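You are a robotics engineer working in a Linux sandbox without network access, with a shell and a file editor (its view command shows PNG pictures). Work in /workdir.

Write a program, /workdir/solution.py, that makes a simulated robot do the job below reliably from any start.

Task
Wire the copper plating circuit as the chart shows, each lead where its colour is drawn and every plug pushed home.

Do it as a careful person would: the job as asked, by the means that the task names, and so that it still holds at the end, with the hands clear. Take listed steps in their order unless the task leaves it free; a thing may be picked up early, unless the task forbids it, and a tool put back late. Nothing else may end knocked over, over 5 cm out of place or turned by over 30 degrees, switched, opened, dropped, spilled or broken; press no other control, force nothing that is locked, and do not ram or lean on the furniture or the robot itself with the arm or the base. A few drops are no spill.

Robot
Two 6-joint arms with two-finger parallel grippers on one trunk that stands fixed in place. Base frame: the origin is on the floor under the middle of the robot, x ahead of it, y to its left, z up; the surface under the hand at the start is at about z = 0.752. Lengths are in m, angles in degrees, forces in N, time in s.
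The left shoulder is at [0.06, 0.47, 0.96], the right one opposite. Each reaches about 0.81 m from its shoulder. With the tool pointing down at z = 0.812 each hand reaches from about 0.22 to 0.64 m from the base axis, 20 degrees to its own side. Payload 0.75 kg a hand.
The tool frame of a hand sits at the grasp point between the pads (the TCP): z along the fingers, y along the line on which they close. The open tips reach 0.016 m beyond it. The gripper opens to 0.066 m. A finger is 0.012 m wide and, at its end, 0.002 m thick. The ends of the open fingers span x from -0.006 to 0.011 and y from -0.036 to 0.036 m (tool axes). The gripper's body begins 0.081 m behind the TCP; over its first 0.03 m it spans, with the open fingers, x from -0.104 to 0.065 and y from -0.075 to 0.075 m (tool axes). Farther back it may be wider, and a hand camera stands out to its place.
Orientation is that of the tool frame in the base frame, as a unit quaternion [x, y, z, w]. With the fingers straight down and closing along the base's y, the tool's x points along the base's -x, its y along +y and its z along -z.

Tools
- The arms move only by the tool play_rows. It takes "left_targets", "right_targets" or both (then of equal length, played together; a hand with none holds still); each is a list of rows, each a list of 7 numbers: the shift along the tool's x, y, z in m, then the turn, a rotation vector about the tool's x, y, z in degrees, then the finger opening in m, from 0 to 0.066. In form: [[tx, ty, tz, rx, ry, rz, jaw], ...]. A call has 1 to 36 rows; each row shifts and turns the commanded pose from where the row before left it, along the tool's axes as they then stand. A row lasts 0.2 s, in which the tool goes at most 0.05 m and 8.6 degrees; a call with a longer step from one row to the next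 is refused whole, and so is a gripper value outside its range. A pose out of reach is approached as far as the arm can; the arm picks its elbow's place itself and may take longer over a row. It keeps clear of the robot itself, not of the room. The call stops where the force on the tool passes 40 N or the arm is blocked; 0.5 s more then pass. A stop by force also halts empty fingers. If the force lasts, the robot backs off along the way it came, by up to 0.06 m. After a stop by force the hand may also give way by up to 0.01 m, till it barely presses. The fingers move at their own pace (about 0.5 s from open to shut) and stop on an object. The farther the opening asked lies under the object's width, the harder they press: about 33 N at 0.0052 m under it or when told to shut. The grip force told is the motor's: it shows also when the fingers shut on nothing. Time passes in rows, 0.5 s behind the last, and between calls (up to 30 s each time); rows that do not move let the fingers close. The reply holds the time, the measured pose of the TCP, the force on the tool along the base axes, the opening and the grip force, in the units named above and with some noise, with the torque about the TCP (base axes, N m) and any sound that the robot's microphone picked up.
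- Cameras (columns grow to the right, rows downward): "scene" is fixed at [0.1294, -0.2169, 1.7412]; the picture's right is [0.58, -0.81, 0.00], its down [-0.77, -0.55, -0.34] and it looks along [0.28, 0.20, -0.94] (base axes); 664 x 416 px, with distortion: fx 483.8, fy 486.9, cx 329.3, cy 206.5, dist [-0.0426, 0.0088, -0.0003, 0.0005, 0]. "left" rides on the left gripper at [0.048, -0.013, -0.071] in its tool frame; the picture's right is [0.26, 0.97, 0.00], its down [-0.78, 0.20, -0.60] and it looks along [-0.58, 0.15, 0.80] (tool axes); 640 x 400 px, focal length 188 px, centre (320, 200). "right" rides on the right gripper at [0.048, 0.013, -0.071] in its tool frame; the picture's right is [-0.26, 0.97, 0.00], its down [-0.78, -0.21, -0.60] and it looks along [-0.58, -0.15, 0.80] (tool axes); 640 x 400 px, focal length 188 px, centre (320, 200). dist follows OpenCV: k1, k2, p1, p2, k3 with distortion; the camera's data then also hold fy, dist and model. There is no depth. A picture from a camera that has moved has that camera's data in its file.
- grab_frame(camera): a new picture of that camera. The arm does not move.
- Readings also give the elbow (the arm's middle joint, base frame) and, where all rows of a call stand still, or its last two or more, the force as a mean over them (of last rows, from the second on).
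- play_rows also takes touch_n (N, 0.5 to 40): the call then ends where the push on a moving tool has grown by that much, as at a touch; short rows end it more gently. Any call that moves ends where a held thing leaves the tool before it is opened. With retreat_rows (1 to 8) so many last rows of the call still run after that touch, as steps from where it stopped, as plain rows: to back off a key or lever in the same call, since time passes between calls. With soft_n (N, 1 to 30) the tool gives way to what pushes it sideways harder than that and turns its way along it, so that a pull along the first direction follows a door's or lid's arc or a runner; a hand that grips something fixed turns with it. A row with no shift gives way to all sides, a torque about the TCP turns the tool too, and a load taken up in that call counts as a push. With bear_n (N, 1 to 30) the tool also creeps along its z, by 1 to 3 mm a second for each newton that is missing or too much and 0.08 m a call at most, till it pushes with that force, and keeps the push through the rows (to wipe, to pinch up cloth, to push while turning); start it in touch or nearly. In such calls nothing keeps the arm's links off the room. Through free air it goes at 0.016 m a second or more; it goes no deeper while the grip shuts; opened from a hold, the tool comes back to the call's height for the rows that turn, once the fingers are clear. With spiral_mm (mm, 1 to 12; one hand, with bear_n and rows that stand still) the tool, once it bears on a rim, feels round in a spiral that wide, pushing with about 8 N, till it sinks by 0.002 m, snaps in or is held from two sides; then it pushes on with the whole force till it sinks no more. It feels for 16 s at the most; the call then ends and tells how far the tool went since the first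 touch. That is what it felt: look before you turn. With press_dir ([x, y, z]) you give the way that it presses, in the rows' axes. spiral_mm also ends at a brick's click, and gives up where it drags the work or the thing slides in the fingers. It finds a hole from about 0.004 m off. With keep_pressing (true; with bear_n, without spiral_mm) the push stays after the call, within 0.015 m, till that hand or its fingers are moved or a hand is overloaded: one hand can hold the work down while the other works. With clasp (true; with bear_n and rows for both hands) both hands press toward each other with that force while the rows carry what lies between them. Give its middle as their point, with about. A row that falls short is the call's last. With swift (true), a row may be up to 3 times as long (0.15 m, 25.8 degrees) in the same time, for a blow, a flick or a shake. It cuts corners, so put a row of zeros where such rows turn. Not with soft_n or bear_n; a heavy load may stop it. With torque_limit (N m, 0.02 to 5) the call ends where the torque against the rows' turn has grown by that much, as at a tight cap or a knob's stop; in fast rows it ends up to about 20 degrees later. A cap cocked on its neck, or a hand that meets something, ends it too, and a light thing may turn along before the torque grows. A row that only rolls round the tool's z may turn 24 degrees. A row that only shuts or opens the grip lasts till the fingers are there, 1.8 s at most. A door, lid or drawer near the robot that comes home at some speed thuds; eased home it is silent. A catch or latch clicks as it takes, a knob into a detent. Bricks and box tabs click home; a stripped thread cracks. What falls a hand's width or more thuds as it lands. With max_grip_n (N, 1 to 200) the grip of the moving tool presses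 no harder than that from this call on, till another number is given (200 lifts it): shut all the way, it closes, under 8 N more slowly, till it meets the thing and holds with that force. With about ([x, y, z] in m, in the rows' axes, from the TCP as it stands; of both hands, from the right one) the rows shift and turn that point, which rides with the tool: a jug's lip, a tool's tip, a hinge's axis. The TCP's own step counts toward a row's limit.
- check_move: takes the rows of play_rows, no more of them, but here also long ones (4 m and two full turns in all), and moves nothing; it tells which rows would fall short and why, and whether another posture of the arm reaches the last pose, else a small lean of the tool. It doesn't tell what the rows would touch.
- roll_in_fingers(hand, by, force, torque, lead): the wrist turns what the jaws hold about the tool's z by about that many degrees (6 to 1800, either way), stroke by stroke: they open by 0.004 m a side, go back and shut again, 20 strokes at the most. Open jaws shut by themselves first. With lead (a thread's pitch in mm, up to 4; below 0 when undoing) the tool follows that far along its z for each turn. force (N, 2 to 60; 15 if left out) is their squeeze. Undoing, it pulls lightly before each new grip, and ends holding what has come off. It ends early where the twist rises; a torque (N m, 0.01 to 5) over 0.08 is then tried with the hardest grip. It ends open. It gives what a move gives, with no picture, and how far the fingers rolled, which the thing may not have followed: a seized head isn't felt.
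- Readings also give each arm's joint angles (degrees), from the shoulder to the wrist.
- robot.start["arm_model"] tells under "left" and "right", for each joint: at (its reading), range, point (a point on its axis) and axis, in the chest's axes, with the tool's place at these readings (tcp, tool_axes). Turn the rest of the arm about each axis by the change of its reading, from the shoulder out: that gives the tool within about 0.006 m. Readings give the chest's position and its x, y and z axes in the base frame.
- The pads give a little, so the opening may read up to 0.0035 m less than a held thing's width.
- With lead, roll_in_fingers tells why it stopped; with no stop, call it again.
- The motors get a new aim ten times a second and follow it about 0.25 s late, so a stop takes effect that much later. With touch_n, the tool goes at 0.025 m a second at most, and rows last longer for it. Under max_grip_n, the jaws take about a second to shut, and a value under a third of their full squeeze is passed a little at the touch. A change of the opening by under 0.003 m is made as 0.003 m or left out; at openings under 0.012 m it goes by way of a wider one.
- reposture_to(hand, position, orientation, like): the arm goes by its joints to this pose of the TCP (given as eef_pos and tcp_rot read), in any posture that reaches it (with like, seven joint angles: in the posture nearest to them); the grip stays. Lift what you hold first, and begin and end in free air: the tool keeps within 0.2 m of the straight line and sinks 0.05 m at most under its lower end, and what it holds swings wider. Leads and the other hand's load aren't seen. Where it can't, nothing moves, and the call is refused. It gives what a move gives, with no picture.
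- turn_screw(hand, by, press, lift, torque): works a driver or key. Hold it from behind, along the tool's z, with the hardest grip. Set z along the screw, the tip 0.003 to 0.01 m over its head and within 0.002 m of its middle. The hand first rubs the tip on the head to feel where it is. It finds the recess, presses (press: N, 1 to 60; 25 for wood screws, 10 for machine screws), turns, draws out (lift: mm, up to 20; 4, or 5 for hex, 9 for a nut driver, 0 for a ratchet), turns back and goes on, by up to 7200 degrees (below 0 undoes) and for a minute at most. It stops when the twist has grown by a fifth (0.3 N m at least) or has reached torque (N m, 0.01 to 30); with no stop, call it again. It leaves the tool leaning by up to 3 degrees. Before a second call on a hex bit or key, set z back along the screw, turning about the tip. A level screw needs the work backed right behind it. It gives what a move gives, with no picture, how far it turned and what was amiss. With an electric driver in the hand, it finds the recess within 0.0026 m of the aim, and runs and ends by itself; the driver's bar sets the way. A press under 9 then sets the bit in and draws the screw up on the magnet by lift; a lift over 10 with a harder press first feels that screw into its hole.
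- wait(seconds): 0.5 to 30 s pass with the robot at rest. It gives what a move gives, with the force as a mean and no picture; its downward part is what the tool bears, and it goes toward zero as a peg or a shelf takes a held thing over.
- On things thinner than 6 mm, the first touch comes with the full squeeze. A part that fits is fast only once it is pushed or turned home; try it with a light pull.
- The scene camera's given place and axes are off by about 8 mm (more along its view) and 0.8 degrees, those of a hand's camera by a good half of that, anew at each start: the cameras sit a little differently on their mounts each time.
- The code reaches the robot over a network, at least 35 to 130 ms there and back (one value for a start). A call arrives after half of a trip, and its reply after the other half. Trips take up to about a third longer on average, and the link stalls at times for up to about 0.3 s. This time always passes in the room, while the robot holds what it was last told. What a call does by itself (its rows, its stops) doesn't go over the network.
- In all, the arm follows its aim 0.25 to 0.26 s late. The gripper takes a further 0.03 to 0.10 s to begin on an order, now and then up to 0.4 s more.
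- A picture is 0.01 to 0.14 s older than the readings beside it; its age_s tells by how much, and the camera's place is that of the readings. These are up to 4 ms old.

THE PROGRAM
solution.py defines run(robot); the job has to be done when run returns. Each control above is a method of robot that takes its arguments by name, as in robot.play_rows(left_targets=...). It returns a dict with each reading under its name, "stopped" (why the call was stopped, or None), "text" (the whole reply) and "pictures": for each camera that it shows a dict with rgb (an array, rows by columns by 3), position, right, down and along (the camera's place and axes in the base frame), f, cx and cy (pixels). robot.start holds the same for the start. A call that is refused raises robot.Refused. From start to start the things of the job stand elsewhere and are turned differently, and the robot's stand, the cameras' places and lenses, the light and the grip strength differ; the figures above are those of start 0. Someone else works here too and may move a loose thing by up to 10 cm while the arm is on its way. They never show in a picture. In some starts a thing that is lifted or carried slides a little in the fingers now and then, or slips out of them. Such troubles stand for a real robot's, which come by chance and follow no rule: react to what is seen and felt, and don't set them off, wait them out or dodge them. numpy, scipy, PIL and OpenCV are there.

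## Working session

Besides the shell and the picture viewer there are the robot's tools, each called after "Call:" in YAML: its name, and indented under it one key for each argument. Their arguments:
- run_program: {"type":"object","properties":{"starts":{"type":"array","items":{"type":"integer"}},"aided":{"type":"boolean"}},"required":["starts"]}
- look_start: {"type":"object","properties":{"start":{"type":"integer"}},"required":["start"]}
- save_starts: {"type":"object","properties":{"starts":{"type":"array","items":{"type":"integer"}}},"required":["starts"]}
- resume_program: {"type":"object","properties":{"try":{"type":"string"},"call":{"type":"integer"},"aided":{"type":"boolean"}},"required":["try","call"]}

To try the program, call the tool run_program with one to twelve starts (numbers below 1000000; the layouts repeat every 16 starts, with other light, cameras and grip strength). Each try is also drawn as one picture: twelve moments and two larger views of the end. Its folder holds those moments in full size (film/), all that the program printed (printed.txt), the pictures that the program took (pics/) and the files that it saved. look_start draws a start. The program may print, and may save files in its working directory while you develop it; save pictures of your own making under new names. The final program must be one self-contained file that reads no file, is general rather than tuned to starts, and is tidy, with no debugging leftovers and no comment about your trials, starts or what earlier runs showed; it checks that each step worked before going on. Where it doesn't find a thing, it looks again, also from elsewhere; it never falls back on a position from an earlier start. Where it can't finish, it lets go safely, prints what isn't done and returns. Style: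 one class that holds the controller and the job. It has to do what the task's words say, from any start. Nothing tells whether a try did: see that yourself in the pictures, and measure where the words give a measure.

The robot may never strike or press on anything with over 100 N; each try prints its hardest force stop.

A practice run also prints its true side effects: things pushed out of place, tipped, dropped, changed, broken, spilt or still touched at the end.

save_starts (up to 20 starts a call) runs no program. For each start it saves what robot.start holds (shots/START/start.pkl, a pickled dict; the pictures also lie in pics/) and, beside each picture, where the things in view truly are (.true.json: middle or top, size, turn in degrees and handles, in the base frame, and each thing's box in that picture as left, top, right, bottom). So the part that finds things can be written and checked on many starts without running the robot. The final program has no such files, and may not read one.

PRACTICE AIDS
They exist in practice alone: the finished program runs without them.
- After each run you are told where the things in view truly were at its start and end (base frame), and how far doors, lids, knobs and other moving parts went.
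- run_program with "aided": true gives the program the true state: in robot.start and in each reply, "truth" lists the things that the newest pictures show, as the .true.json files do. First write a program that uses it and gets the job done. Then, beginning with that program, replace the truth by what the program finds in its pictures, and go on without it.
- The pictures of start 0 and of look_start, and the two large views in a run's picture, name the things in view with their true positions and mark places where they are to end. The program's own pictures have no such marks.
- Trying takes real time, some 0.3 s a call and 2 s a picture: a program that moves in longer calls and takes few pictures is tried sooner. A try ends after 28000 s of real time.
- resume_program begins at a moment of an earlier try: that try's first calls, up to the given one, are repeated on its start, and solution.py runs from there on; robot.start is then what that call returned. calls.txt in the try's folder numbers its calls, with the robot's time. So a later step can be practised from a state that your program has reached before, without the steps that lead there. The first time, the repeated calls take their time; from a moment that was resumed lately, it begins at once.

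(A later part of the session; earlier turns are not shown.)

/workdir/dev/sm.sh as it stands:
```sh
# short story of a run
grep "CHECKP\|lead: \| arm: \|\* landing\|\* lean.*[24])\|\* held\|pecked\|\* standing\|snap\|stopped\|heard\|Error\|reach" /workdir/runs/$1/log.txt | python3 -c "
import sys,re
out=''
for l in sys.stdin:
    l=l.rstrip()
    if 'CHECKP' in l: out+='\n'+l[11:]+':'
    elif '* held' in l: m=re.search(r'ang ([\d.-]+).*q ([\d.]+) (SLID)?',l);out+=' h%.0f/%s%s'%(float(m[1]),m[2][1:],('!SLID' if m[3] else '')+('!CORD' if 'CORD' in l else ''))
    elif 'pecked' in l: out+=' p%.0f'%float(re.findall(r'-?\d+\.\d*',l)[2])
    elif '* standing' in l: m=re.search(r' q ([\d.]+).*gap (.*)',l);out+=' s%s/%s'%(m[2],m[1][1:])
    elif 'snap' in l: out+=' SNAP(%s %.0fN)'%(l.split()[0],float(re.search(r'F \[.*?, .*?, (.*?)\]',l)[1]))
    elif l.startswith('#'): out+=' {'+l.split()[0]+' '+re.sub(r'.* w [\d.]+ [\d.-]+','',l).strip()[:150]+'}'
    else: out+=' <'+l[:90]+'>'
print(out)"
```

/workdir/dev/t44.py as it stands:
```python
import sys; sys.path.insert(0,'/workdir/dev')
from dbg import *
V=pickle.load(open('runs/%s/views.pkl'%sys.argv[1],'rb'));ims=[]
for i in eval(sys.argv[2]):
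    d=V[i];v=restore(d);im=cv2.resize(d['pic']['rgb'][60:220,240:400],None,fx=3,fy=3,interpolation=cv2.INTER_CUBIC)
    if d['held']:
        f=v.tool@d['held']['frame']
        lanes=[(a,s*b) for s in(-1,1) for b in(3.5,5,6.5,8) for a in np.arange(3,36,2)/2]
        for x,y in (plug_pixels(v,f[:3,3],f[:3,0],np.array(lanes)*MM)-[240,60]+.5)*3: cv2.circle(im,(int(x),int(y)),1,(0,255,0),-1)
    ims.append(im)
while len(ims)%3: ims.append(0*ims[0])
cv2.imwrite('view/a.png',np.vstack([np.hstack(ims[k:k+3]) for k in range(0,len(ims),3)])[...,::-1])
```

Call:
resume_program:
  try: "019_start150"
  call: 245
  aided: true

```text
start 150: the program ran to its end; ended at 330 s after 29 calls; force stops 0; side effects: none; picture: runs/026_start150/film.png
truly, at the start (base frame, m): red test lead middle [0.539, 0.125, 0.742]; red banana plug middle [0.399, 0.15, 0.747], turned -95.0 degrees; red banana plug middle [0.395, 0.107, 0.747], turned -95.0 degrees; yellow test lead middle [0.488, -0.326, 0.743]; yellow banana plug middle [0.343, -0.309, 0.747], turned -88.0 degrees; yellow banana plug middle [0.345, -0.352, 0.747], turned -88.0 degrees; blue test lead middle [0.474, 0.188, 0.742]; blue banana plug middle [0.344, 0.222, 0.747], turned -114.0 degrees; blue banana plug middle [0.327, 0.181, 0.747], turned -114.0 degrees; black test lead middle [0.618, -0.45, 0.743]; black banana plug middle [0.491, -0.38, 0.747], turned -110.0 degrees; black banana plug middle [0.476, -0.421, 0.747], turned -110.0 degrees; centrifuge rotor middle [0.385, -0.575, 0.761], turned -90.0 degrees; centrifuge lid middle [0.605, -0.575, 0.777], turned -90.0 degrees
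truly, at the end (base frame, m): red test lead middle [0.554, -0.067, 0.845]; red banana plug middle [0.515, -0.152, 0.81], turned -115.0 degrees; red banana plug middle [0.515, -0.048, 0.836], turned 19.0 degrees; yellow test lead middle [0.501, -0.252, 0.808]; yellow banana plug middle [0.515, -0.21, 0.81], turned -89.0 degrees; yellow banana plug middle [0.376, -0.21, 0.8], turned -5.0 degrees; blue test lead middle [0.402, -0.084, 0.797]; blue banana plug middle [0.4, 0.129, 0.748], turned -163.0 degrees; blue banana plug middle [0.376, -0.152, 0.803], turned 48.0 degrees; black test lead middle [0.618, -0.45, 0.743]; black banana plug middle [0.491, -0.38, 0.747], turned -110.0 degrees; black banana plug middle [0.476, -0.421, 0.747], turned -110.0 degrees; centrifuge rotor middle [0.385, -0.575, 0.761], turned -90.0 degrees; centrifuge lid middle [0.605, -0.575, 0.777], turned -90.0 degrees; wiring chart middle [0.757, 0.013, 0.873], turned -81.0 degrees; bench centrifuge middle [0.495, -0.775, 0.796], turned -90.0 degrees
 home 5, calls 274, clock 330, real 62 []
```

```bash
cd /workdir; sh dev/sm.sh 026_start150
```

```text
 h56/.31 h55/.30 h56/.31 p-5 SNAP(#270 28N) s4.0/.45
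```

```bash
cd /workdir; python3 dev/t44.py 026_start150 "[0,1,2,3]"; cut -c1-170 runs/026_start150/log.txt | grep "press\|snap" | tail -20
```

```text
  * press [-1.4  1.7 -1.4] [ 0.4 -0.1 -0.1] lag [ 0.3 -0.7  0.   0.6 -0.1 -0.3] F [1.2, 2.1, 3.0] 0.0127
  * press [-0.7  1.7 -3.1] [ 0.5 -0.2 -0.2] lag [ 0.3 -0.9  0.  -0.2  0.1  0.8] F [0.8, 4.3, 5.0] 0.0127
  * press [-0.7  1.1 -4.6] [ 0.1 -0.2  0.1] lag [ 0.3 -1.   0.1  0.4  0.2  0.1] F [-1.6, 4.2, 5.0] 0.0127
  * press [-0.3  0.6 -4.9] [-0.1 -0.3  0. ] lag [ 0.2 -1.3 -0.2  1.5  0.2 -0.8] F [-1.3, 4.2, 7.0] 0.0127
  * press [-0.9  1.4 -5.9] [-0. -0. -0.] lag [ 0.2 -1.7 -0.2  1.4  0.2 -0.7] F [1.9, -1.4, 8.0] 0.0127
  * press [-1.1  2.1 -9.9] [ 0.2  0.1 -0. ] lag [ 0.2 -1.8 -0.2  1.6  0.1 -0.9] F [1.4, -1.2, 9.9] 0.0125
  * press [ -1.    1.8 -10. ] [ 0.1 -0.1 -0.1] lag [ 0.2 -2.6 -0.2  1.3  0.2 -0.3] F [-2.4, 4.4, 14.6] 0.0125
  * press [ -1.2   1.7 -11.1] [ 1.4  0.5 -0.3] lag [ 0.3 -2.8 -0.   1.1 -0.2  0.1] F [-0.3, 8.2, 15.8] 0.0125
  * press [  0.5  -0.3 -13. ] [-0.3 -1.   0.3] lag [ 0.3 -2.3 -0.9  0.6 -0.   0.2] F [-2.0, 3.0, 13.0] 0.0123
  * press [  0.3   0.1 -14.8] [-0.2 -0.7  0. ] lag [ 0.2 -2.4 -1.3  1.7  0.4 -0.3] F [3.0, -5.6, 14.4] 0.0123
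  * press [ -0.9   1.5 -15.8] [ 0.3  1.2 -0.3] lag [ 0.1 -3.  -1.1  2.   0.3 -0.1] F [2.0, -3.4, 19.4] 0.0122
  * press [ -0.4   0.5 -15.9] [-1.3  0.3  0.2] lag [ 0.4 -3.1 -1.6 -0.2 -0.2  1.4] F [1.0, -2.7, 16.8] 0.0122
  * press [ -0.6   1.3 -15.8] [ 0.1 -0.4 -0.4] lag [ 0.5 -3.8 -1.   1.1 -1.   0.2] F [4.7, -5.1, 16.4] 0.0122
  * press [ -1.1   2.4 -16.1] [1.7 0.4 0.2] lag [ 0.4 -4.3 -0.8  1.7 -0.7 -0.4] F [3.0, 0.3, 20.1] 0.0122
  * press [  0.2   0.6 -16.5] [-0.5 -1.4  0.8] lag [ 0.1 -4.  -2.1  0.4  0.4  0.9] F [1.3, -6.2, 23.4] 0.0122
  * press [  0.3   0.4 -16.5] [-0.7 -0.5 -0.2] lag [ 0.  -3.9 -2.1  2.3  0.7 -0. ] F [2.1, -4.2, 24.6] 0.0122
#270 left 1 t 325.5 at [-98.5 -47.7  74.7] lag [ 0.1 -4.3 -1.3  2.8 -0.2 -0.6] F [1.1, 1.6, 28.2] w 0.0122 30.4   ['heard: snap']
  * press [ -1.3   1.7 -17.2] [ 0.3  1.9 -0.4] lag [ 0.1 -4.3 -1.3  2.8 -0.2 -0.6] F [1.1, 1.6, 28.2] 0.0122
```

View /workdir/view/a.png

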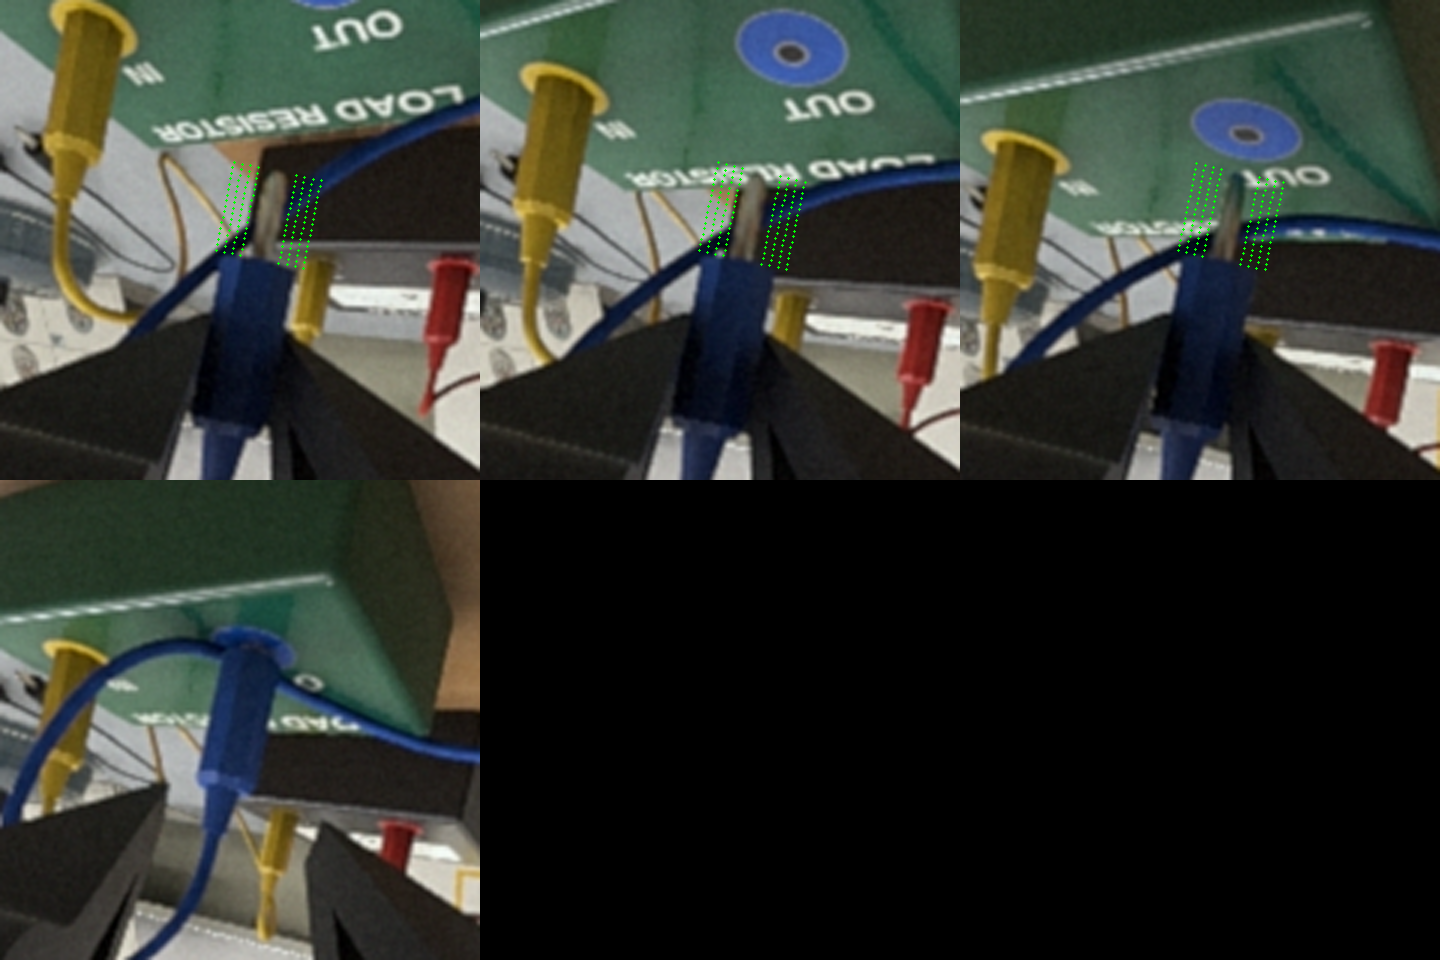

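```bash
cd /workdir; ls; ls dev dev/src runs; wc -l dev/src/*; cat dev/final.sh dev/build.sh; cat solution.py
```

```text
dev
pics
runs
shots
solution.py
start0
view
dev:
__pycache__
ba.py
build.sh
c_old.py
c_old2.py
dbg.py
e_old.py
ed.py
ev.py
fba.py
final.py
final.sh
fing.py
head5.py
head_full.py
job.py
kin.py
layouts.pkl
mont.py
mot.py
rough.py
sm.sh
src
src_019
t1.pkl
t1.py
t10.py
t11.py
t12.py
t13.py
t14.py
t15.py
t16.py
t17.py
t18.py
t19.py
t2.pkl
t2.py
t20.py
t21.py
t22.py
t23.py
t24.py
t25.py
t26.py
t27.py
t28.py
t29.py
t3.py
t30.pkl
t30.py
t31.py
t32.py
t33.py
t34.py
t35.py
t36.py
t37.py
t38.py
t39.py
t4.py
t40.pkl
t40.py
t41.py
t42.py
t43.py
t44.py
t5.py
t6.py
t7.py
t8.py
t9.py
vis.py
zoom.py

dev/src:
a_geometry.py
b_vision.py
c_plugs.py
d_plan.py
e_job.py

runs:
002_start0
003_start0
004_start5
005_start5
006_start5
007_start5
008_start5
009_start5
010_start12
010_start5
011_start100
011_start101
011_start102
011_start103
011_start104
011_start105
011_start106
011_start107
011_start108
011_start109
012_start101
012_start112
013_start101
014_start101
015_start101
015_start112
015_start114
015_start115
016_start114
016_start115
016_start130
016_start131
017_start114
017_start115
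017_start130
017_start131
018_start146
018_start153
018_start154
018_start157
019_start145
019_start147
019_start148
019_start150
019_start151
019_start152
019_start155
019_start156
019_start158
019_start159
019_start160
019_start165
020_start150
021_start152
022_start152
023_start150
024_start150
025_start150
026_start150
  132 dev/src/a_geometry.py
  221 dev/src/b_vision.py
  248 dev/src/c_plugs.py
   72 dev/src/d_plan.py
  680 dev/src/e_job.py
 1353 total
cd /workdir/dev; sh build.sh; grep -v "^ *self\.note(" job.py > final.py; printf '\n\ndef run(robot):\n    Wiring(robot).wire()\n' >> final.py; python3 -c "import final"; awk 'length>120{print FILENAME": "FNR": "length}' final.py | wc -l
cd /workdir/dev/src; cat [a-z]_*.py > ../job.py
import sys
sys.path.insert(0, '/workdir/dev')
from dbg import *
def go(c):
    arm=midway(c,'019_start150',245)
    c.stand_in(arm,'load out');c.push_in(arm,'load out')
def run(robot):
    harness(robot,('019_start150',266),go)
```

```bash
cd /workdir; cat dev/src/e_job.py
```

```text
# ---------------------------------------------------------------- the robot and the job

BOARD_GUESS = np.array([0.44, 0.0, 0.74])
# Spread of the unknowns of an arm: the board's pose, then each joint's offset and its change with the joint's angle.
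MODEL_SPREAD = np.r_[0.03, 0.035, 0.008, 0.012, 0.012, 0.04, [2.5] * 6, [0.012] * 6]
VIEW_SPREAD = np.array([1.5 * MM] * 3 + [0.005] * 3)
# By how much friction keeps each joint behind its command when it goes up and when it goes down.
LAG_RISING = np.array([-0.15, -0.7, -0.4, -0.2, -0.15, -0.2])
LAG_FALLING = np.array([0.15, 1.8, 0.4, 0.2, 0.25, 0.2])
# Degrees by which each joint gives per newton metre.
COMPLIANCE = np.array([0.2, 0.25, 0.2, 0.55, 0.33, 0.6])
TRAVEL_HEIGHT, HANGING_HEIGHT = 0.2, 0.52
# From where the left hand looks for plugs, and mirrored the right one: x, y, z and the tool's pitch.
LOOKOUTS = ((-0.02, 0.26, 0.17, -20), (0.03, 0.3, 0.17, -5), (-0.1, 0.34, 0.15, -20), (-0.04, 0.08, 0.22, -10),
            (0.06, 0.1, 0.22, 0), (-0.13, 0.1, 0.2, -15))


class Wiring:
    def __init__(self, robot):
        self.robot, self.reading = robot, robot.start
        self.arms = [SimpleNamespace(hand=hand, command=self.read_tool(hand), jaw=WIDE, mount=nominal_mount(hand),
                                     board=pose(np.eye(3), BOARD_GUESS), errors=np.zeros(18), covariance=np.eye(18),
                                     held=None, survey=None) for hand in SIDE]
        self.leads = [SimpleNamespace(colour=colour, sockets=sockets, seen=None, misses=[], troubles=0, astray=False,
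                                      stopover=None) for colour, sockets in CHART.items()]
        self.standing, self.home = set(), set()
        self.errors = (RuntimeError, ValueError, IndexError, robot.Refused)

    # ---- where the arms truly are

    def read_tool(self, hand):
        return pose(Rotation.from_quat(self.reading[hand + '_tcp_rot']).as_matrix(), self.reading[hand + '_eef_pos'])

    def joints(self, arm):
        return inverse(arm.hand, self.read_tool(arm.hand))

    def width(self, arm):
        return self.reading[arm.hand + '_gripper_width']

    @staticmethod
    def calibration(arm, q, errors):
        """The board's pose in the base frame, and what has to be added to the joint readings q."""
        errors, s = errors * MODEL_SPREAD, SIDE[arm.hand]
        return arm.board @ twist(errors[:6]), errors[6:12] + errors[12:] * (q - [-45 * s, 25, 90, 0, 70, -45 * s])

    def tool_at(self, arm, q, errors=None):
        board, offsets = self.calibration(arm, q, arm.errors if errors is None else errors)
        return inv(board) @ forward(arm.hand, q + offsets)

    def tool(self, arm):
        return self.tool_at(arm, self.joints(arm))

    def joints_for(self, arm, tool):
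        q = inverse(arm.hand, self.calibration(arm, np.zeros(6), arm.errors)[0] @ tool)
        return q - self.calibration(arm, q, arm.errors)[1]

    def predict_camera(self, arm):
        """The camera's pose by the arm's model, its slopes over the model's unknowns, and its covariance."""
        q = self.joints(arm)
        camera = self.tool_at(arm, q) @ arm.mount
        slopes = np.stack([untwist(inv(camera) @ self.tool_at(arm, q, arm.errors + step) @ arm.mount) * 1e3
                           for step in np.eye(18) * 1e-3], 1)
        return camera, slopes, slopes @ arm.covariance @ slopes.T + np.diag(VIEW_SPREAD ** 2)

    def place_view(self, arm, view, learn=True):
        """Gives a view its camera pose; where it shows the board, the arm's model learns from it."""
        view.camera, slopes, covariance = self.predict_camera(arm)
        fit = fit_board(view, view.camera, np.linalg.cholesky(covariance))
        view.fit, view.anchored = fit, fit is not None and fit.quality > 0.24 + 0.02 * min(fit.surprise, 6) and fit.surprise < 30
        if view.anchored:
            view.camera = view.camera @ twist(fit.twist)
            if learn:
                gain = arm.covariance @ slopes.T @ inv(covariance)
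                arm.errors = arm.errors + gain @ fit.twist
                arm.covariance = arm.covariance - gain @ (covariance - fit.covariance) @ gain.T
        view.light = table_colour(view)
        return view

    def look(self, arm):
        view = make_view(self.robot.grab_frame(camera=arm.hand)['pictures'][arm.hand])
        mask_fingers(view, arm.mount, self.width(arm))
        return self.place_view(arm, view)

    def find_board(self, arm, picture):
        """Finds the camera's mount and the board in a picture, with nothing known of them; tells whether it did."""
        view = make_view(picture)
        arm.mount, _, quality = fit_mount(view, arm.hand, self.width(arm))
        mask_fingers(view, arm.mount, self.width(arm))
        scores = {}
        for y in np.arange(-0.24, 0.17, 0.08):
            arm.board = pose(np.eye(3), BOARD_GUESS + [0, y, 0])
            if self.place_view(arm, view, learn=False).anchored and view.fit.quality > 0.35:
                scores[y] = view.fit.score
        arm.board = pose(np.eye(3), BOARD_GUESS + [0, max(scores, key=scores.get, default=0), 0])
        self.note('board', arm.hand, quality, scores)
        return bool(scores) and quality > 0.45 and self.place_view(arm, view).anchored

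    # ---- moving

    def play(self, arm, commands, **options):
        """Sends the arm through commanded poses in the base frame."""
        for first in range(0, len(commands), 36):
            part = [arm.command, *commands[first:first + 36]]
            steps = [untwist(inv(before) @ after) for before, after in zip(part, part[1:])]
            rows = [[*map(float, step[:3]), *map(float, np.degrees(step[3:])), float(arm.jaw)] for step in steps]
            self.reading = self.robot.play_rows(**{arm.hand + '_targets': rows}, **options)
            arm.command = part[-1]
            if arm.held and 'snap' in self.reading['text']:
                self.home.add(min(arm.held.lead.sockets, key=lambda name: norm(SOCKETS[name] - self.tip(arm))))
            if self.reading['stopped'] or 'out of reach' in self.reading['text']:
                why = self.reading['stopped'] or 'out of reach'
                self.start_afresh(arm)
                raise RuntimeError(f'the {arm.hand} arm was stopped: {why}')

    def start_afresh(self, arm):
        """After a move that fell short, makes the commanded pose the measured one."""
        arm.command, reading = self.read_tool(arm.hand), self.reading
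        if 'commanded pose is now the measured one' not in reading['text']:
            self.reading = self.robot.reposture_to(
                hand=arm.hand, position=reading[arm.hand + '_eef_pos'], orientation=reading[arm.hand + '_tcp_rot'],
                like=reading[arm.hand + '_joint angles'])

    def play_joints(self, arm, path, rest=0):
        commands = [arm.command]
        for q in path:
            last, step = commands[-1], untwist(inv(commands[-1]) @ forward(arm.hand, q))
            count = int(max(norm(step[:3]) / 0.045, np.degrees(norm(step[3:])) / 8.2)) + 1
            commands += [last @ twist(step * (i + 1) / count) for i in range(count)]
        self.play(arm, commands[1:] + commands[-1:] * rest)

    def move(self, arm, *tools, speed=0.16, rest=0):
        """Moves the true tool through poses along straight lines, leading each joint by its friction."""
        q = self.joints(arm)
        here, path = self.tool_at(arm, q), [q]
        for tool in tools:
            start, end = path[-1], self.joints_for(arm, tool)
            count = int(max(norm(tool[:3, 3] - here[:3, 3]) / (0.2 * speed), np.abs(end - start).max() / 5.5)) + 1
            for share in (np.arange(count) + 1) / count:
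                turned = self.tool_at(arm, start + (end - start) * share)[:3, :3]
                path.append(self.joints_for(arm, pose(turned, here[:3, 3] + (tool[:3, 3] - here[:3, 3]) * share)))
            here = tool
        lag, led = np.clip(q - inverse(arm.hand, arm.command), LAG_RISING - 0.4, LAG_FALLING + 0.4), []
        for before, after in zip(path, path[1:]):
            change = after - before
            full = np.where(change > 0, np.minimum(lag, LAG_RISING), np.maximum(lag, LAG_FALLING))
            lag = lag + (full - lag) * np.minimum(np.abs(change) / 0.25, 1)
            led.append(after - lag)
        self.play_joints(arm, led, rest)

    def settle(self, arm, tool, tolerance, tries=3):
        for _ in range(tries):
            if norm((self.tool(arm) - tool)[:2, 3]) > tolerance:
                self.move(arm, tool, rest=1)

    def relax(self, arm):
        """Takes the load off the hand where it stands."""
        self.play_joints(arm, [self.joints(arm) - (LAG_RISING + LAG_FALLING) / 2], rest=1)

    def set_jaw(self, arm, width, force=200):
        arm.jaw = width
        self.play(arm, [arm.command] * 4, max_grip_n=force)

    def travel(self, arm, goal, height=TRAVEL_HEIGHT):
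        """Swings the arm by its joints to a pose, climbing steeply to a safe height in between."""
        start, first, last = self.tool(arm), self.joints(arm), self.joints_for(arm, goal)
        count = int(np.abs(last - first).max() / 5) + 2
        tools = []
        for share in np.arange(1, count) / count:
            q = first + (last - first) * share
            here = self.tool_at(arm, q)[:3, 3]
            floor = min(height, *(end[2, 3] + 2 * norm(here[:2] - end[:2, 3]) for end in (start, goal)))
            while self.tool_at(arm, q)[2, 3] < floor:
                q[1] -= 0.3
            tools.append(self.tool_at(arm, q))
        self.move(arm, *tools, goal, rest=1)

    def park(self, arm):
        goal = pose(pointing(0, 0), [-0.1, 0.36 * SIDE[arm.hand], 0.28])
        if norm(self.tool(arm)[:3, 3] - goal[:3, 3]) > 0.02:
            self.travel(arm, goal)

    def take_turn(self, arm):
        for other in self.arms:
            if other is not arm:
                self.park(other)

    # ---- planning

    def comfort(self, arm, tool, jaw, push=0, but=None):
        """How well a pose, the way down to it and a push from there suit an arm: below zero if they do not."""
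        margin = min(joint_margin(self.joints_for(arm, shifted(tool, z * UP))) for z in (0, 0.06)) - 2 - 5 * push
        if margin < 0:
            return margin
        points = hand_points(arm.hand, jaw)
        room = clearance(apply(tool, points), self.standing - {but}) - 4 * MM
        trunk = (apply(forward(arm.hand, self.joints_for(arm, tool)), points)[:, ::2] - TRUNK).max(1).min()
        low, *others = sorted(np.minimum([margin / 12, room / (8 * MM), (trunk - 0.008 - 0.01 * push) / 0.025], 1))
        return low if low < 0 else low + 0.15 * sum(others)

    def plan_pick(self, arm, plug):
        """The cost of the best lean with which the arm can take a lying plug, and that lean; or None."""
        return next((pick for pick in LEANS if self.comfort(arm, grasp(plug.frame, *pick[1]), PICK_JAW) >= 0), None)

    def plan_socket(self, arm, grip, name):
        """The best heading of the hand for a plug that stands in a socket, or None."""
        scores = {yaw: self.comfort(arm, upright_frame(SOCKETS[name], yaw) @ inv(grip), RELEASE_JAW, 1, name)
                  for yaw in range(-70, 71, 5)}
        return max((yaw for yaw in scores if scores[yaw] >= 0), key=lambda yaw: scores[yaw] - abs(yaw) / 200, default=None)

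    def reaches(self, arm, name, angle=BEST_ANGLE + 3):
        return self.plan_socket(arm, grip_frame(angle), name) is not None

    def distance(self, arm, name):
        return norm(apply(arm.board, SOCKETS[name]) - shoulder(arm.hand))

    def plan_rest(self, arm):
        """A bare place on the table, near to where the held plug lay, from which it can be taken with the best grip."""
        side, taken = SIDE[arm.hand], arm.held.lead.seen
        spots = np.mgrid[-0.16:0.041:0.02, 0.21:0.371:0.02, -20:61:10].reshape(3, -1).T * [1, side, side]
        frames = [plug_frame(np.array([x, y, RADIUS]), turn('z', yaw) @ [-1, 0, 0]) for x, y, yaw in spots]
        cost = (norm(spots[:, :2] - taken.place[:2], axis=1) + 0.3 * MM * np.abs(spots[:, 2] - 15 * side)
                + 2 * clutter(arm.survey, plug_mask(arm.survey, taken), frames, (-55, 20), 24))
        for height, frame in ((height, frames[i]) for height in (0, 0.03) for i in np.argsort(cost)):
            if (self.comfort(arm, grasp(frame, BEST_ANGLE), CLOSE_JAW) > 0.6
                    and self.comfort(arm, shifted(frame, height * UP) @ inv(arm.held.frame), PICK_JAW) >= 0):
                return shifted(frame, height * UP)
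        raise RuntimeError('there is no place to lay the plug down')

    def plan_landing(self, arm):
        """A bare place beside the board for the plug at the other end of the held lead."""
        side = SIDE[arm.hand]
        spots = np.mgrid[-0.11:0.011:0.01, 0.22:0.341:0.01, :1].reshape(3, -1).T * [1, side, 0]
        covered = clutter(arm.survey, lead_mask(arm.survey, arm.held.lead.colour),
                          [plug_frame(spot, np.array([-1.0, 0, 0])) for spot in spots], (-60, 30), 32)
        return spots[(norm(spots - [-0.07, 0.25 * side, 0], axis=1) + 1.5 * covered).argmin()]

    def easy_pose(self, arm, place):
        """The steepest tool pose at a place high up that leaves the joints some room."""
        tools = [pose(pointing(-yaw * SIDE[arm.hand], pitch), place) for pitch in range(30, 81, 5) for yaw in (10, 25, 40)]
        return max(tools, key=lambda tool: min(joint_margin(self.joints_for(arm, tool)), 15))

    # ---- finding and picking up

    def look_out(self, arm, x, y, z, pitch):
        self.take_turn(arm)
        arm.jaw, tool = WIDE, pose(pointing(0, pitch), [x, y * SIDE[arm.hand], z])
        while self.joints_for(arm, tool)[2] < JOINT_LOW[2] + 15:
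            tool = shifted(tool, [-0.01, 0.01 * SIDE[arm.hand], 0])
        self.travel(arm, tool)
        view = self.look(arm)
        if y > 0.2:
            arm.survey = view
        return view

    def find_plug(self, lead, names):
        """Finds the handiest loose plug of a lead; gives an arm that can take it to one of these sockets, or None.

        The lead counts as astray unless its other plug is seen to lie well clear of the board.
        """
        arms = sorted(self.arms, key=lambda arm: -SIDE[arm.hand] * lead.seen.place[1] if lead.seen else 0)
        takers = [arm for arm in arms if any(self.reaches(arm, name) for name in names)]
        for arm, lookout in [(arm, lookout) for arm in arms for lookout in LOOKOUTS]:
            view, choices = self.look_out(arm, *lookout), []
            plugs = find_plugs(view, lead.colour)
            for plug in plugs:
                misses = sum(norm(plug.place - place) < 0.02 for place in lead.misses)
                crowd = clutter(view, plug_mask(view, plug), [plug.frame], (-30, 0), 16)[0]
                self.note('seen', plug, misses, '%.2f' % crowd)
                cost = 400 * crowd + 40 * misses + 200 * abs(plug.place[1])
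                choices += [(cost + pick[0] + 100 * (taker is not arm), taker, plug)
< truncated lines 272-389 >
...y_pose(arm, spot + HANGING_HEIGHT * UP), speed=0.08, rest=8)
        self.move(arm, *(self.easy_pose(arm, spot + [ahead, 0, z])
                         for ahead, z in ((0, 0.45), (0.02, 0.4), (0.08, 0.34), (0.13, 0.27))), speed=0.08)
        arm.held.lead.astray, arm.held.lead.misses = False, []

    def regrip(self, lead, names, angles):
        """Takes hold of the plug that stands in the first of these sockets, with an arm that reaches them all."""
        arms = sorted(self.arms, key=lambda arm: sum(self.distance(arm, name) for name in names))
        for arm, angle in [(arm, angle) for angle in angles for arm in arms]:
            if all(self.reaches(arm, name, angle) for name in names):
                break
        else:
            raise RuntimeError('no arm reaches ' + ' and '.join(names))
        self.take_turn(arm)
        name, grip = names[0], grip_frame(angle)
        arm.jaw, yaw = PICK_JAW, self.plan_socket(arm, grip, name)
        tool = upright_frame(SOCKETS[name] + 8 * MM * UP, yaw) @ inv(grip)
        for back, up in ((0.04, 0.04), (0.03, 0.005)):
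            self.travel(arm, shifted(tool, up * UP - back * tool[:3, 2]))
            plug = fit_standing(self.look(arm), lead.colour, SOCKETS[name])
            self.note('standing', plug)
        if not plug.sure:
            self.vacate(name)
            lead.astray = True
            raise RuntimeError(f'the plug is no longer in {name}')
        tool = upright_frame(plug.place, yaw) @ inv(grip)
        self.move(arm, tool, speed=0.05, rest=1)
        self.settle(arm, tool, 1.5 * MM)
        self.grip(arm, lead, plug.frame)
        arm.held.socket = name
        return arm

    def vacate(self, name):
        self.standing.discard(name)
        self.home.discard(name)

    def unplug(self, lead, names):
        """Draws the plug out of the first of these sockets, with an arm that reaches them all."""
        arm = self.regrip(lead, names, (52, 45))
        name, top = names[0], SOCKETS[names[0]][2]
        self.home.discard(name)
        if self.tip(arm)[2] < top - 11 * MM:
            self.rock(arm, name, -1, top - 8 * MM)
        self.move(arm, shifted(self.tool(arm), (top + 0.035 - self.tip(arm)[2]) * UP), speed=0.04, rest=1)
        if self.tip(arm)[2] < top:
            raise RuntimeError(f'the plug did not come out of {name}')
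        self.measure_grip(arm)
        self.vacate(name)
        arm.held.socket = None
        return arm

    # ---- plugging in

    def tip(self, arm):
        return apply(self.tool(arm) @ arm.held.frame, [PIN, 0, 0])

    def over(self, arm, tip, yaw):
        """The tool pose that holds the plug upright with its tip at a point."""
        return upright_frame(tip + PIN * UP, yaw) @ inv(arm.held.frame)

    def bear_down(self, arm, line, stride, sunk, sway=0, way=1):
        """One step of a push (way 1) or pull (way -1) along the vertical through a tool pose; gives how far it went.

        The command follows the hand by what it went in the step before and spends the rest of the stride on force.
        With a sway, a rotation vector, the plug is also tilted about its pin.
        """
        q, tool, point = self.joints(arm), self.tool(arm), apply(arm.held.frame, [PIN, 0, 0])
        level = shifted(line, (tool[2, 3] - line[2, 3]) * UP)
        pivot = pose(np.eye(3), apply(level, point) + 5 * MM * UP)
        level = pivot @ twist(np.r_[0, 0, 0, np.ones(3) * sway]) @ inv(pivot) @ level
        aligned = self.joints_for(arm, level)
        sink = (self.joints_for(arm, shifted(level, -MM * UP)) - aligned) / MM
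        lever = np.array([apply(forward(arm.hand, q + step) - forward(arm.hand, q), point)[2]
                          for step in np.eye(6) * 0.01]) * 100
        bend = -COMPLIANCE * lever / (COMPLIANCE @ lever ** 2)
        self.play_joints(arm, [inverse(arm.hand, arm.command) + way * (sink * sunk + bend * (stride - sunk))
                               + (0.8 if np.any(sway) else 0.5) * (aligned - q)])
        self.note('press', self.tip(arm) - min(SOCKETS.values(), key=lambda p: norm(p - self.tip(arm))), np.degrees(untwist(self.tool(arm) @ inv(line))[3:]))
        return np.clip(way * (tool[2, 3] - self.tool(arm)[2, 3]), 0, 5 * MM)

    def load(self, arm):
        return self.reading[arm.hand + '_ft_force'][2]

    def press(self, arm, line, floor, force):
        """Pushes the plug straight down till its tip is at the floor or it rests with that force."""
        sunk = 0
        for _ in range(15):
            sunk = self.bear_down(arm, line, 3.5 * MM, sunk)
            if self.tip(arm)[2] < floor or (self.load(arm) > force and sunk < 0.5 * MM):
                return

    def rock(self, arm, name, way, level):
        """Works the plug down (way 1) or up its socket to a level or till it snaps in, rocking it where it binds."""
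        line, sunk, rocks = self.tool(arm), 0, 0
        while rocks < 18 and way * (self.tip(arm)[2] - level) > 0 and name not in self.home:
            force, binding = (min(15 + rocks, 25), 11) if way > 0 else (11, 5)
            sway = np.sin(2.1 * rocks) * line[:3, 1] + 0.6 * np.sin(1.2 * rocks) * np.cross(line[:3, 1], UP)
            sway *= np.radians(min(1.4 + 0.12 * rocks, 3) if way > 0 else 2.5)
            stride = np.clip(force - way * self.load(arm), -2, 4) * 1.5 * MM
            sunk = self.bear_down(arm, line, stride + sunk / 2, sunk, sway, way)
            rocks += rocks > 0 or way * self.load(arm) > binding

    def find_hole(self, arm, socket, yaw):
        """Sets the tip down, each time where the hole is most likely to be, until it sinks in."""
        spots = np.mgrid[-6:6.1:0.5, -6:6.1:0.5, 0:1].reshape(3, -1).T * MM
        along = unit((self.tip(arm) - (self.tool(arm) @ arm.mount)[:3, 3]) * [1, 1, 0])
        prior = np.exp(-0.5 * (((spots @ along + MM) / (1.3 * MM)) ** 2 + (spots @ np.cross(along, UP) / MM) ** 2)) + 0.003
        reach, likely, rim = np.exp(-0.5 * (norm(spots[:, None] - spots, axis=2) / MM) ** 2), prior, 0
        for count in range(1, 17):
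            aim = socket + spots[(reach @ likely).argmax()]
            for height in (6 * MM, 2 * MM):
                self.move(arm, self.over(arm, aim + height * UP, yaw), speed=0.03)
            self.note('peck', aim - socket, self.tip(arm) - socket)
            self.press(arm, self.over(arm, aim, yaw), socket[2] - 4 * MM, 6.5)
            if -4 * MM < (self.tip(arm) - socket)[2] < rim - 1.3 * MM:
                self.press(arm, self.tool(arm), socket[2] - 4 * MM, 11)
            tip = self.tip(arm) - socket
            self.note('pecked', tip)
            if tip[2] < -4 * MM:
                return
            rim += (tip[2] - rim) / 2
            likely = likely * (1 - 0.9 * np.exp(-(norm(spots[:, :2] - tip[:2], axis=1) / (1.4 * MM)) ** 4))
            self.move(arm, shifted(self.tool(arm), 12 * MM * UP), speed=0.05, rest=1)
            if count % 4 == 0 or tip[2] > 3 * MM or not self.holds(arm):
                arm.held.views = []
                likely = prior if self.measure_grip(arm) else prior * (likely / prior) ** 0.6
        raise RuntimeError('the pin did not find the hole')

    def come_down(self, arm, name, beyond):
        """Brings the held plug close over a socket, coming down that far beyond it; gives the hand's heading."""
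        arm.held.views = []
        for ahead, height in ((beyond, 45 * MM), (beyond, 24 * MM), (0, 12 * MM)):
            yaw = self.plan_socket(arm, arm.held.frame, name)
            if yaw is None:
                raise RuntimeError(f'the grip on the plug does not suit {name}')
            above = self.over(arm, SOCKETS[name] + height * UP, yaw)
            tool = shifted(above, turn('z', yaw) @ [ahead, 0, 0])
            tool = tool if self.comfort(arm, tool, HELD_WIDTH) >= 0 else above
            self.travel(arm, tool, 0 if arm.held.views else TRAVEL_HEIGHT)
            self.measure_grip(arm)
        return yaw

    def stand_in(self, arm, name):
        """Carries the held plug to a socket and gets its pin into the hole, from another side if a cord is in the way."""
        yaw = self.come_down(arm, name, 0)
        for beyond in (0.03, -0.035, 0):
            if arm.held.snagged:
                self.move(arm, shifted(self.tool(arm), 0.09 * UP))
                yaw = self.come_down(arm, name, beyond)
        self.find_hole(arm, SOCKETS[name], yaw)
        arm.held.socket = name
        self.standing.add(name)

    def let_go(self, arm):
        """Leaves the plug where it is and draws the hand back."""
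        self.relax(arm)
        self.set_jaw(arm, RELEASE_JAW)
        arm.held, tool = None, self.tool(arm)
        self.move(arm, shifted(tool, -0.035 * tool[:3, 2] + 0.01 * UP), speed=0.08, rest=1)

    def push_in(self, arm, name, fully=True):
        """Pushes the plug down its socket, lets go and looks whether it is home."""
        colour, depth = arm.held.lead.colour, 2 * PIN if fully and is_firm(arm.held.frame) else 7 * MM
        self.rock(arm, name, 1, SOCKETS[name][2] - depth)
        self.let_go(arm)
        plug = fit_standing(self.look(arm), colour, SOCKETS[name])
        self.note('standing', name in self.home, plug)
        if plug.sure and plug.gap < 1.5 * MM:
            self.home.add(name)

    # ---- the job

    def fetch(self, lead, empty):
        """Gets hold of a plug for an empty socket. A plug that cannot be got is fished out by the lead's other end."""
        placed = [name for name in lead.sockets if name in self.standing]
        arm = None if placed and lead.troubles >= 3 else self.find_plug(lead, empty)
        if arm:
            lead.misses.append(lead.seen.place)
            self.pick_up(arm, lead)
            lead.misses.pop()
        elif placed:
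            lead.troubles, lead.astray = 0, True
            arm = self.unplug(lead, placed + empty)
        else:
            lead.misses = []
            raise RuntimeError('no plug was found within reach')
        return arm

    def next_step(self, lead):
        """Gets one of a lead's plugs a step nearer to home.

        The first plug goes to the socket that is farther from its arm. Where that is too far, it stops over in the
        nearer one, and the other arm takes it on from there.
        """
        empty = [name for name in lead.sockets if name not in self.standing]
        loose = [name for name in lead.sockets if name in self.standing - self.home]
        if lead.stopover in loose and empty and lead.troubles < 2:
            arm, name = self.unplug(lead, loose + empty), empty[0]
            lead.stopover = None
        elif loose:
            return self.push_in(self.regrip(lead, loose[:1], (40, 47, 54)), loose[0])
        else:
            arm = self.fetch(lead, empty)
            empty = sorted(set(lead.sockets) - self.standing, key=lambda name: -self.distance(arm, name))
            name = self.suit_grip(arm, [name for name in empty if self.reaches(arm, name)])
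            others = [other.colour for other in self.leads if other is not lead and not set(other.sockets) <= self.home]
            if len(empty) == 2 and (lead.astray or touching(arm.survey, lead.colour, others) > 45):
                self.hang_out(arm)
            lead.stopover = name if name != empty[0] else None
        self.stand_in(arm, name)
        self.push_in(arm, name, fully=name != lead.stopover)

    def put_back(self, arm):
        if arm.held and not self.holds(arm):
            arm.held.lead.astray = True
        elif arm.held and not arm.held.socket:
            self.move(arm, shifted(self.tool(arm), 0.03 * UP), speed=0.05)
            self.lower(arm, shifted(self.plan_rest(arm), 2 * MM * UP))

    def draw_back(self, arm):
        if arm.jaw < RELEASE_JAW:
            self.let_go(arm)
        if self.tool(arm)[2, 3] < 0.12:
            self.move(arm, shifted(self.tool(arm), 0.04 * UP), speed=0.08)

    def attempt(self, step, subject, name):
        """Takes a step; tells whether it worked, and prints why if it did not."""
        try:
            step(subject)
            return True
        except self.errors as trouble:
            print(f'{name}: {trouble}')
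            return False

    def wire_lead(self, lead):
        """Works on a lead till it is done or troublesome. After a trouble, a carried plug goes back onto the table."""
        failures = 0
        for _ in range(9):
            if set(lead.sockets) <= self.home or failures > 3:
                return
            if self.attempt(self.next_step, lead, f'{lead.colour} lead'):
                lead.troubles = 0
            else:
                lead.troubles, failures = lead.troubles + 1, failures + 1
                for arm in self.arms:
                    for step in (self.put_back, self.draw_back):
                        self.attempt(step, arm, f'{arm.hand} arm')

    def get_bearings(self, arm):
        picture = self.robot.start['pictures'][arm.hand]
        for x, y in ((-0.1, 0.05), (-0.1, -0.1), (-0.02, 0.15), (-0.15, 0.1), (-0.02, -0.05)):
            if self.find_board(arm, picture):
                return
            self.take_turn(arm)
            self.travel(arm, pose(pointing(0, 0), [x, y * SIDE[arm.hand], 0.28]))
            picture = self.robot.grab_frame(camera=arm.hand)['pictures'][arm.hand]
        raise RuntimeError('the board was not found')

    def survey(self, arm):
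        view = self.look_out(arm, *LOOKOUTS[0])
        for lead in self.leads:
            lead.seen = next(iter(find_plugs(view, lead.colour)), lead.seen)

    def inspect(self, arm):
        """Looks over the board; a plug that does not seem to be home loses that mark."""
        self.take_turn(arm)
        arm.jaw = WIDE
        self.travel(arm, pose(pointing(0, 30), [-0.15, 0.08 * SIDE[arm.hand], 0.18]), 0.25)
        view = self.look(arm)
        for lead in self.leads:
            for name in set(lead.sockets) & self.home:
                plug = fit_standing(view, lead.colour, SOCKETS[name])
                self.note('inspect', name, plug)
                if view.anchored and plug.shown > 0.95 and (plug.quality < 0.2 or (plug.sure and plug.gap > 4.5 * MM)):
                    self.home.discard(name)

    def start(self):
        return all(self.attempt(step, arm, f'{arm.hand} arm') for step in (self.get_bearings, self.survey)
                   for arm in self.arms[::-1])

    def wire(self):
        for _ in range(4 if self.start() else 0):
            for lead in self.leads:
                self.wire_lead(lead)
            for arm in self.arms[::-1]:
                self.attempt(self.inspect, arm, f'{arm.hand} arm')
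            if self.home == set(SOCKETS):
                break
        for arm in self.arms:
            self.attempt(self.park, arm, f'{arm.hand} arm')
        missing = [name for name in SOCKETS if name not in self.home]
        print('Not done, no plug is home in: ' + ', '.join(missing) if missing else 'All eight plugs are home.')
```

```bash
cd /workdir; sed -n 268,392p dev/src/e_job.py
```

```text
                crowd = clutter(view, plug_mask(view, plug), [plug.frame], (-30, 0), 16)[0]
                self.note('seen', plug, misses, '%.2f' % crowd)
                cost = 400 * crowd + 40 * misses + 200 * abs(plug.place[1])
                choices += [(cost + pick[0] + 100 * (taker is not arm), taker, plug)
                            for taker in takers if misses < 2 and (pick := self.plan_pick(taker, plug))]
            if choices:
                _, taker, lead.seen = min(choices, key=lambda choice: choice[0])
                lead.astray |= all(plug is lead.seen or abs(plug.place[1]) < 0.225 for plug in plugs)
                return taker
        return None

    def sight(self, arm, colour, frame):
        """The lying plug that is at this frame or has moved a little along its cord, or None."""
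        view = self.look(arm)
        plugs = [fit_lying(view, colour, frame[:3, 3], frame[:3, 0]), *find_plugs(view, colour)]
        self.note('hover', *plugs)
        moves = [norm(apply(inv(frame), plug.place) * [0.5, 1, 1]) for plug in plugs]
        scores = [(plug.likeness + plug.quality - 20 * move, plug) for plug, move in zip(plugs, moves)
                  if plug.sure and move < 0.018 and plug.axis @ frame[:3, 0] > 0.7]
        return max(scores, key=lambda score: score[0])[1] if scores else None

    def pick_up(self, arm, lead):
        plug, arm.jaw = lead.seen, PICK_JAW
        self.take_turn(arm)
        for height in (0.07, 0.025):
            _, lean = self.plan_pick(arm, plug) or (None, None)
            if lean is None:
                raise RuntimeError('there is no room to take the plug')
            self.note('lean', lean)
            self.travel(arm, shifted(grasp(plug.frame, *lean), height * UP), 0.12)
            plug = self.sight(arm, lead.colour, plug.frame)
            if plug is None:
                raise RuntimeError('the plug is not where it was')
        arm.jaw, tool = CLOSE_JAW, grasp(plug.frame, *lean)
        self.move(arm, shifted(tool, 14 * MM * UP), speed=0.05, rest=2)
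        self.settle(arm, shifted(tool, 14 * MM * UP), 2 * MM)
        self.move(arm, shifted(tool, 6 * MM * UP), speed=0.05, rest=1)
        self.move(arm, tool, speed=0.05, rest=1)
        self.take(arm, lead, plug.frame, *lean)

    def take(self, arm, lead, frame, *lean):
        """Grips and lifts the plug that lies between the fingers, following it first if its cord has shifted it."""
        plug = self.sight(arm, lead.colour, frame)
        if plug and norm(plug.place - frame[:3, 3]) > 4 * MM:
            frame = plug.frame
            if self.comfort(arm, grasp(frame, *lean), CLOSE_JAW) > -0.3:
                self.move(arm, grasp(frame, *lean), speed=0.05, rest=1)
        self.grip(arm, lead, frame)
        self.move(arm, shifted(self.tool(arm), 0.06 * UP), rest=1)
        self.measure_grip(arm)

    def holds(self, arm):
        return abs(self.width(arm) - HELD_WIDTH) < MM

    def grip(self, arm, lead, frame):
        """Shuts the fingers on a plug, which they centre and line up."""
        frame = inv(self.tool(arm)) @ frame
        self.note('aside', frame[1, 3:])
        self.set_jaw(arm, 0)
        if not self.holds(arm):
            raise RuntimeError('the fingers did not get the plug')
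        frame = plug_frame(frame[:3, 3] * [1, 0, 1], unit(frame[:3, 0] * [1, 0, 1]), SIDEWAYS)
        arm.held = SimpleNamespace(lead=lead, frame=frame, views=[], socket=None)
        self.note('expected', arm.held)

    def measure_grip(self, arm):
        """Looks where the plug sits in the fingers; tells whether it has slid."""
        if not self.holds(arm):
            raise RuntimeError('the plug has slipped out')
        held, colour, scene = arm.held, arm.held.lead.colour, self.look(arm)
        view = SimpleNamespace(**{**vars(scene), 'camera': arm.mount, 'free': np.ones_like(scene.free)})
        mask_fingers(view, arm.mount, self.width(arm), margin=0)
        held.views.append(view)
        kept = fit_held(held.views, colour, held.frame)
        fresh = max((fit_held([view], colour, frame) for frame in slid_frames(view, colour, held.frame)),
                    key=lambda plug: plug.quality)
        slid = fresh.quality > kept.quality + (0.08 if held.views[1:] else 0.04) and norm((fresh.place - kept.place)[:2]) > MM
        plug, held.views = (fresh, [view]) if slid else (kept, held.views)
        held.frame, held.quality = plug_frame(plug.place, plug.axis, SIDEWAYS), plug.quality
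        near = [lead.colour for lead in self.leads if lead is held.lead or self.standing & set(lead.sockets)]
        held.snagged = cord_at_pin(scene, scene.camera @ inv(arm.mount) @ held.frame, near, self.standing)
        self.note('held', held, 'SLID' if slid else '', '%.2f %.2f' % (kept.quality, fresh.quality), 'CORD' * held.snagged)
        if plug.quality < 0.25:
            raise RuntimeError('the plug is not to be seen in the fingers')
        return slid

    def lower(self, arm, frame):
        """Brings the held plug down onto the table."""
        tool = frame @ inv(arm.held.frame)
        self.travel(arm, shifted(tool, 0.05 * UP), 0.07 if self.tool(arm)[2, 3] < 0.1 else TRAVEL_HEIGHT)
        self.move(arm, tool, speed=0.06, rest=1)

    def mend_grip(self, arm):
        """Lays the plug down, leans the hand to the best angle with the fingers just clear of it, and takes it again."""
        lead, frame = arm.held.lead, self.plan_rest(arm)
        self.lower(arm, frame)
        arm.held = None
        self.set_jaw(arm, CLOSE_JAW - 2 * MM)
        self.move(arm, grasp(frame, BEST_ANGLE), rest=1)
        self.take(arm, lead, frame, BEST_ANGLE)

    def suit_grip(self, arm, names):
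        """Mends the grip till it suits the first of these sockets, else another one; gives that socket."""
        for mends_left in (2, 1, 0):
            grips = [arm.held.frame] + [pivoted(arm.held.frame, 3)] * (mends_left == 2)
            for name in names[:1] if mends_left == 2 else names:
                if (grip_angle(arm.held.frame) < MOST_ANGLE + 6 * (mends_left < 2)
                        and all(self.plan_socket(arm, grip, name) is not None for grip in grips)):
                    return name
            if mends_left:
                self.mend_grip(arm)
        raise RuntimeError('no grip on the plug suits its socket')

    def hang_out(self, arm):
        """Lifts the held plug till its lead hangs clear of all else, and lays the other plug beside the board."""
        side, spot = SIDE[arm.hand], self.plan_landing(arm)
        self.note('landing', spot)
        x, y, _ = self.tool(arm)[:3, 3]
        self.move(arm, *(self.easy_pose(arm, place) for place in (
            [x / 2, (y + 0.26 * side) / 2, 0.27], [0.03, 0.26 * side, 0.4], [0.01, 0.26 * side, HANGING_HEIGHT])), rest=2)
        spot = spot - 0.05 * unit(self.easy_pose(arm, spot + HANGING_HEIGHT * UP)[:3, 2] * [1, 1, 0])
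        self.move(arm, self.easy_pose(arm, spot + HANGING_HEIGHT * UP), speed=0.08, rest=8)
        self.move(arm, *(self.easy_pose(arm, spot + [ahead, 0, z])
                         for ahead, z in ((0, 0.45), (0.02, 0.4), (0.08, 0.34), (0.13, 0.27))), speed=0.08)
        arm.held.lead.astray, arm.held.lead.misses = False, []
```

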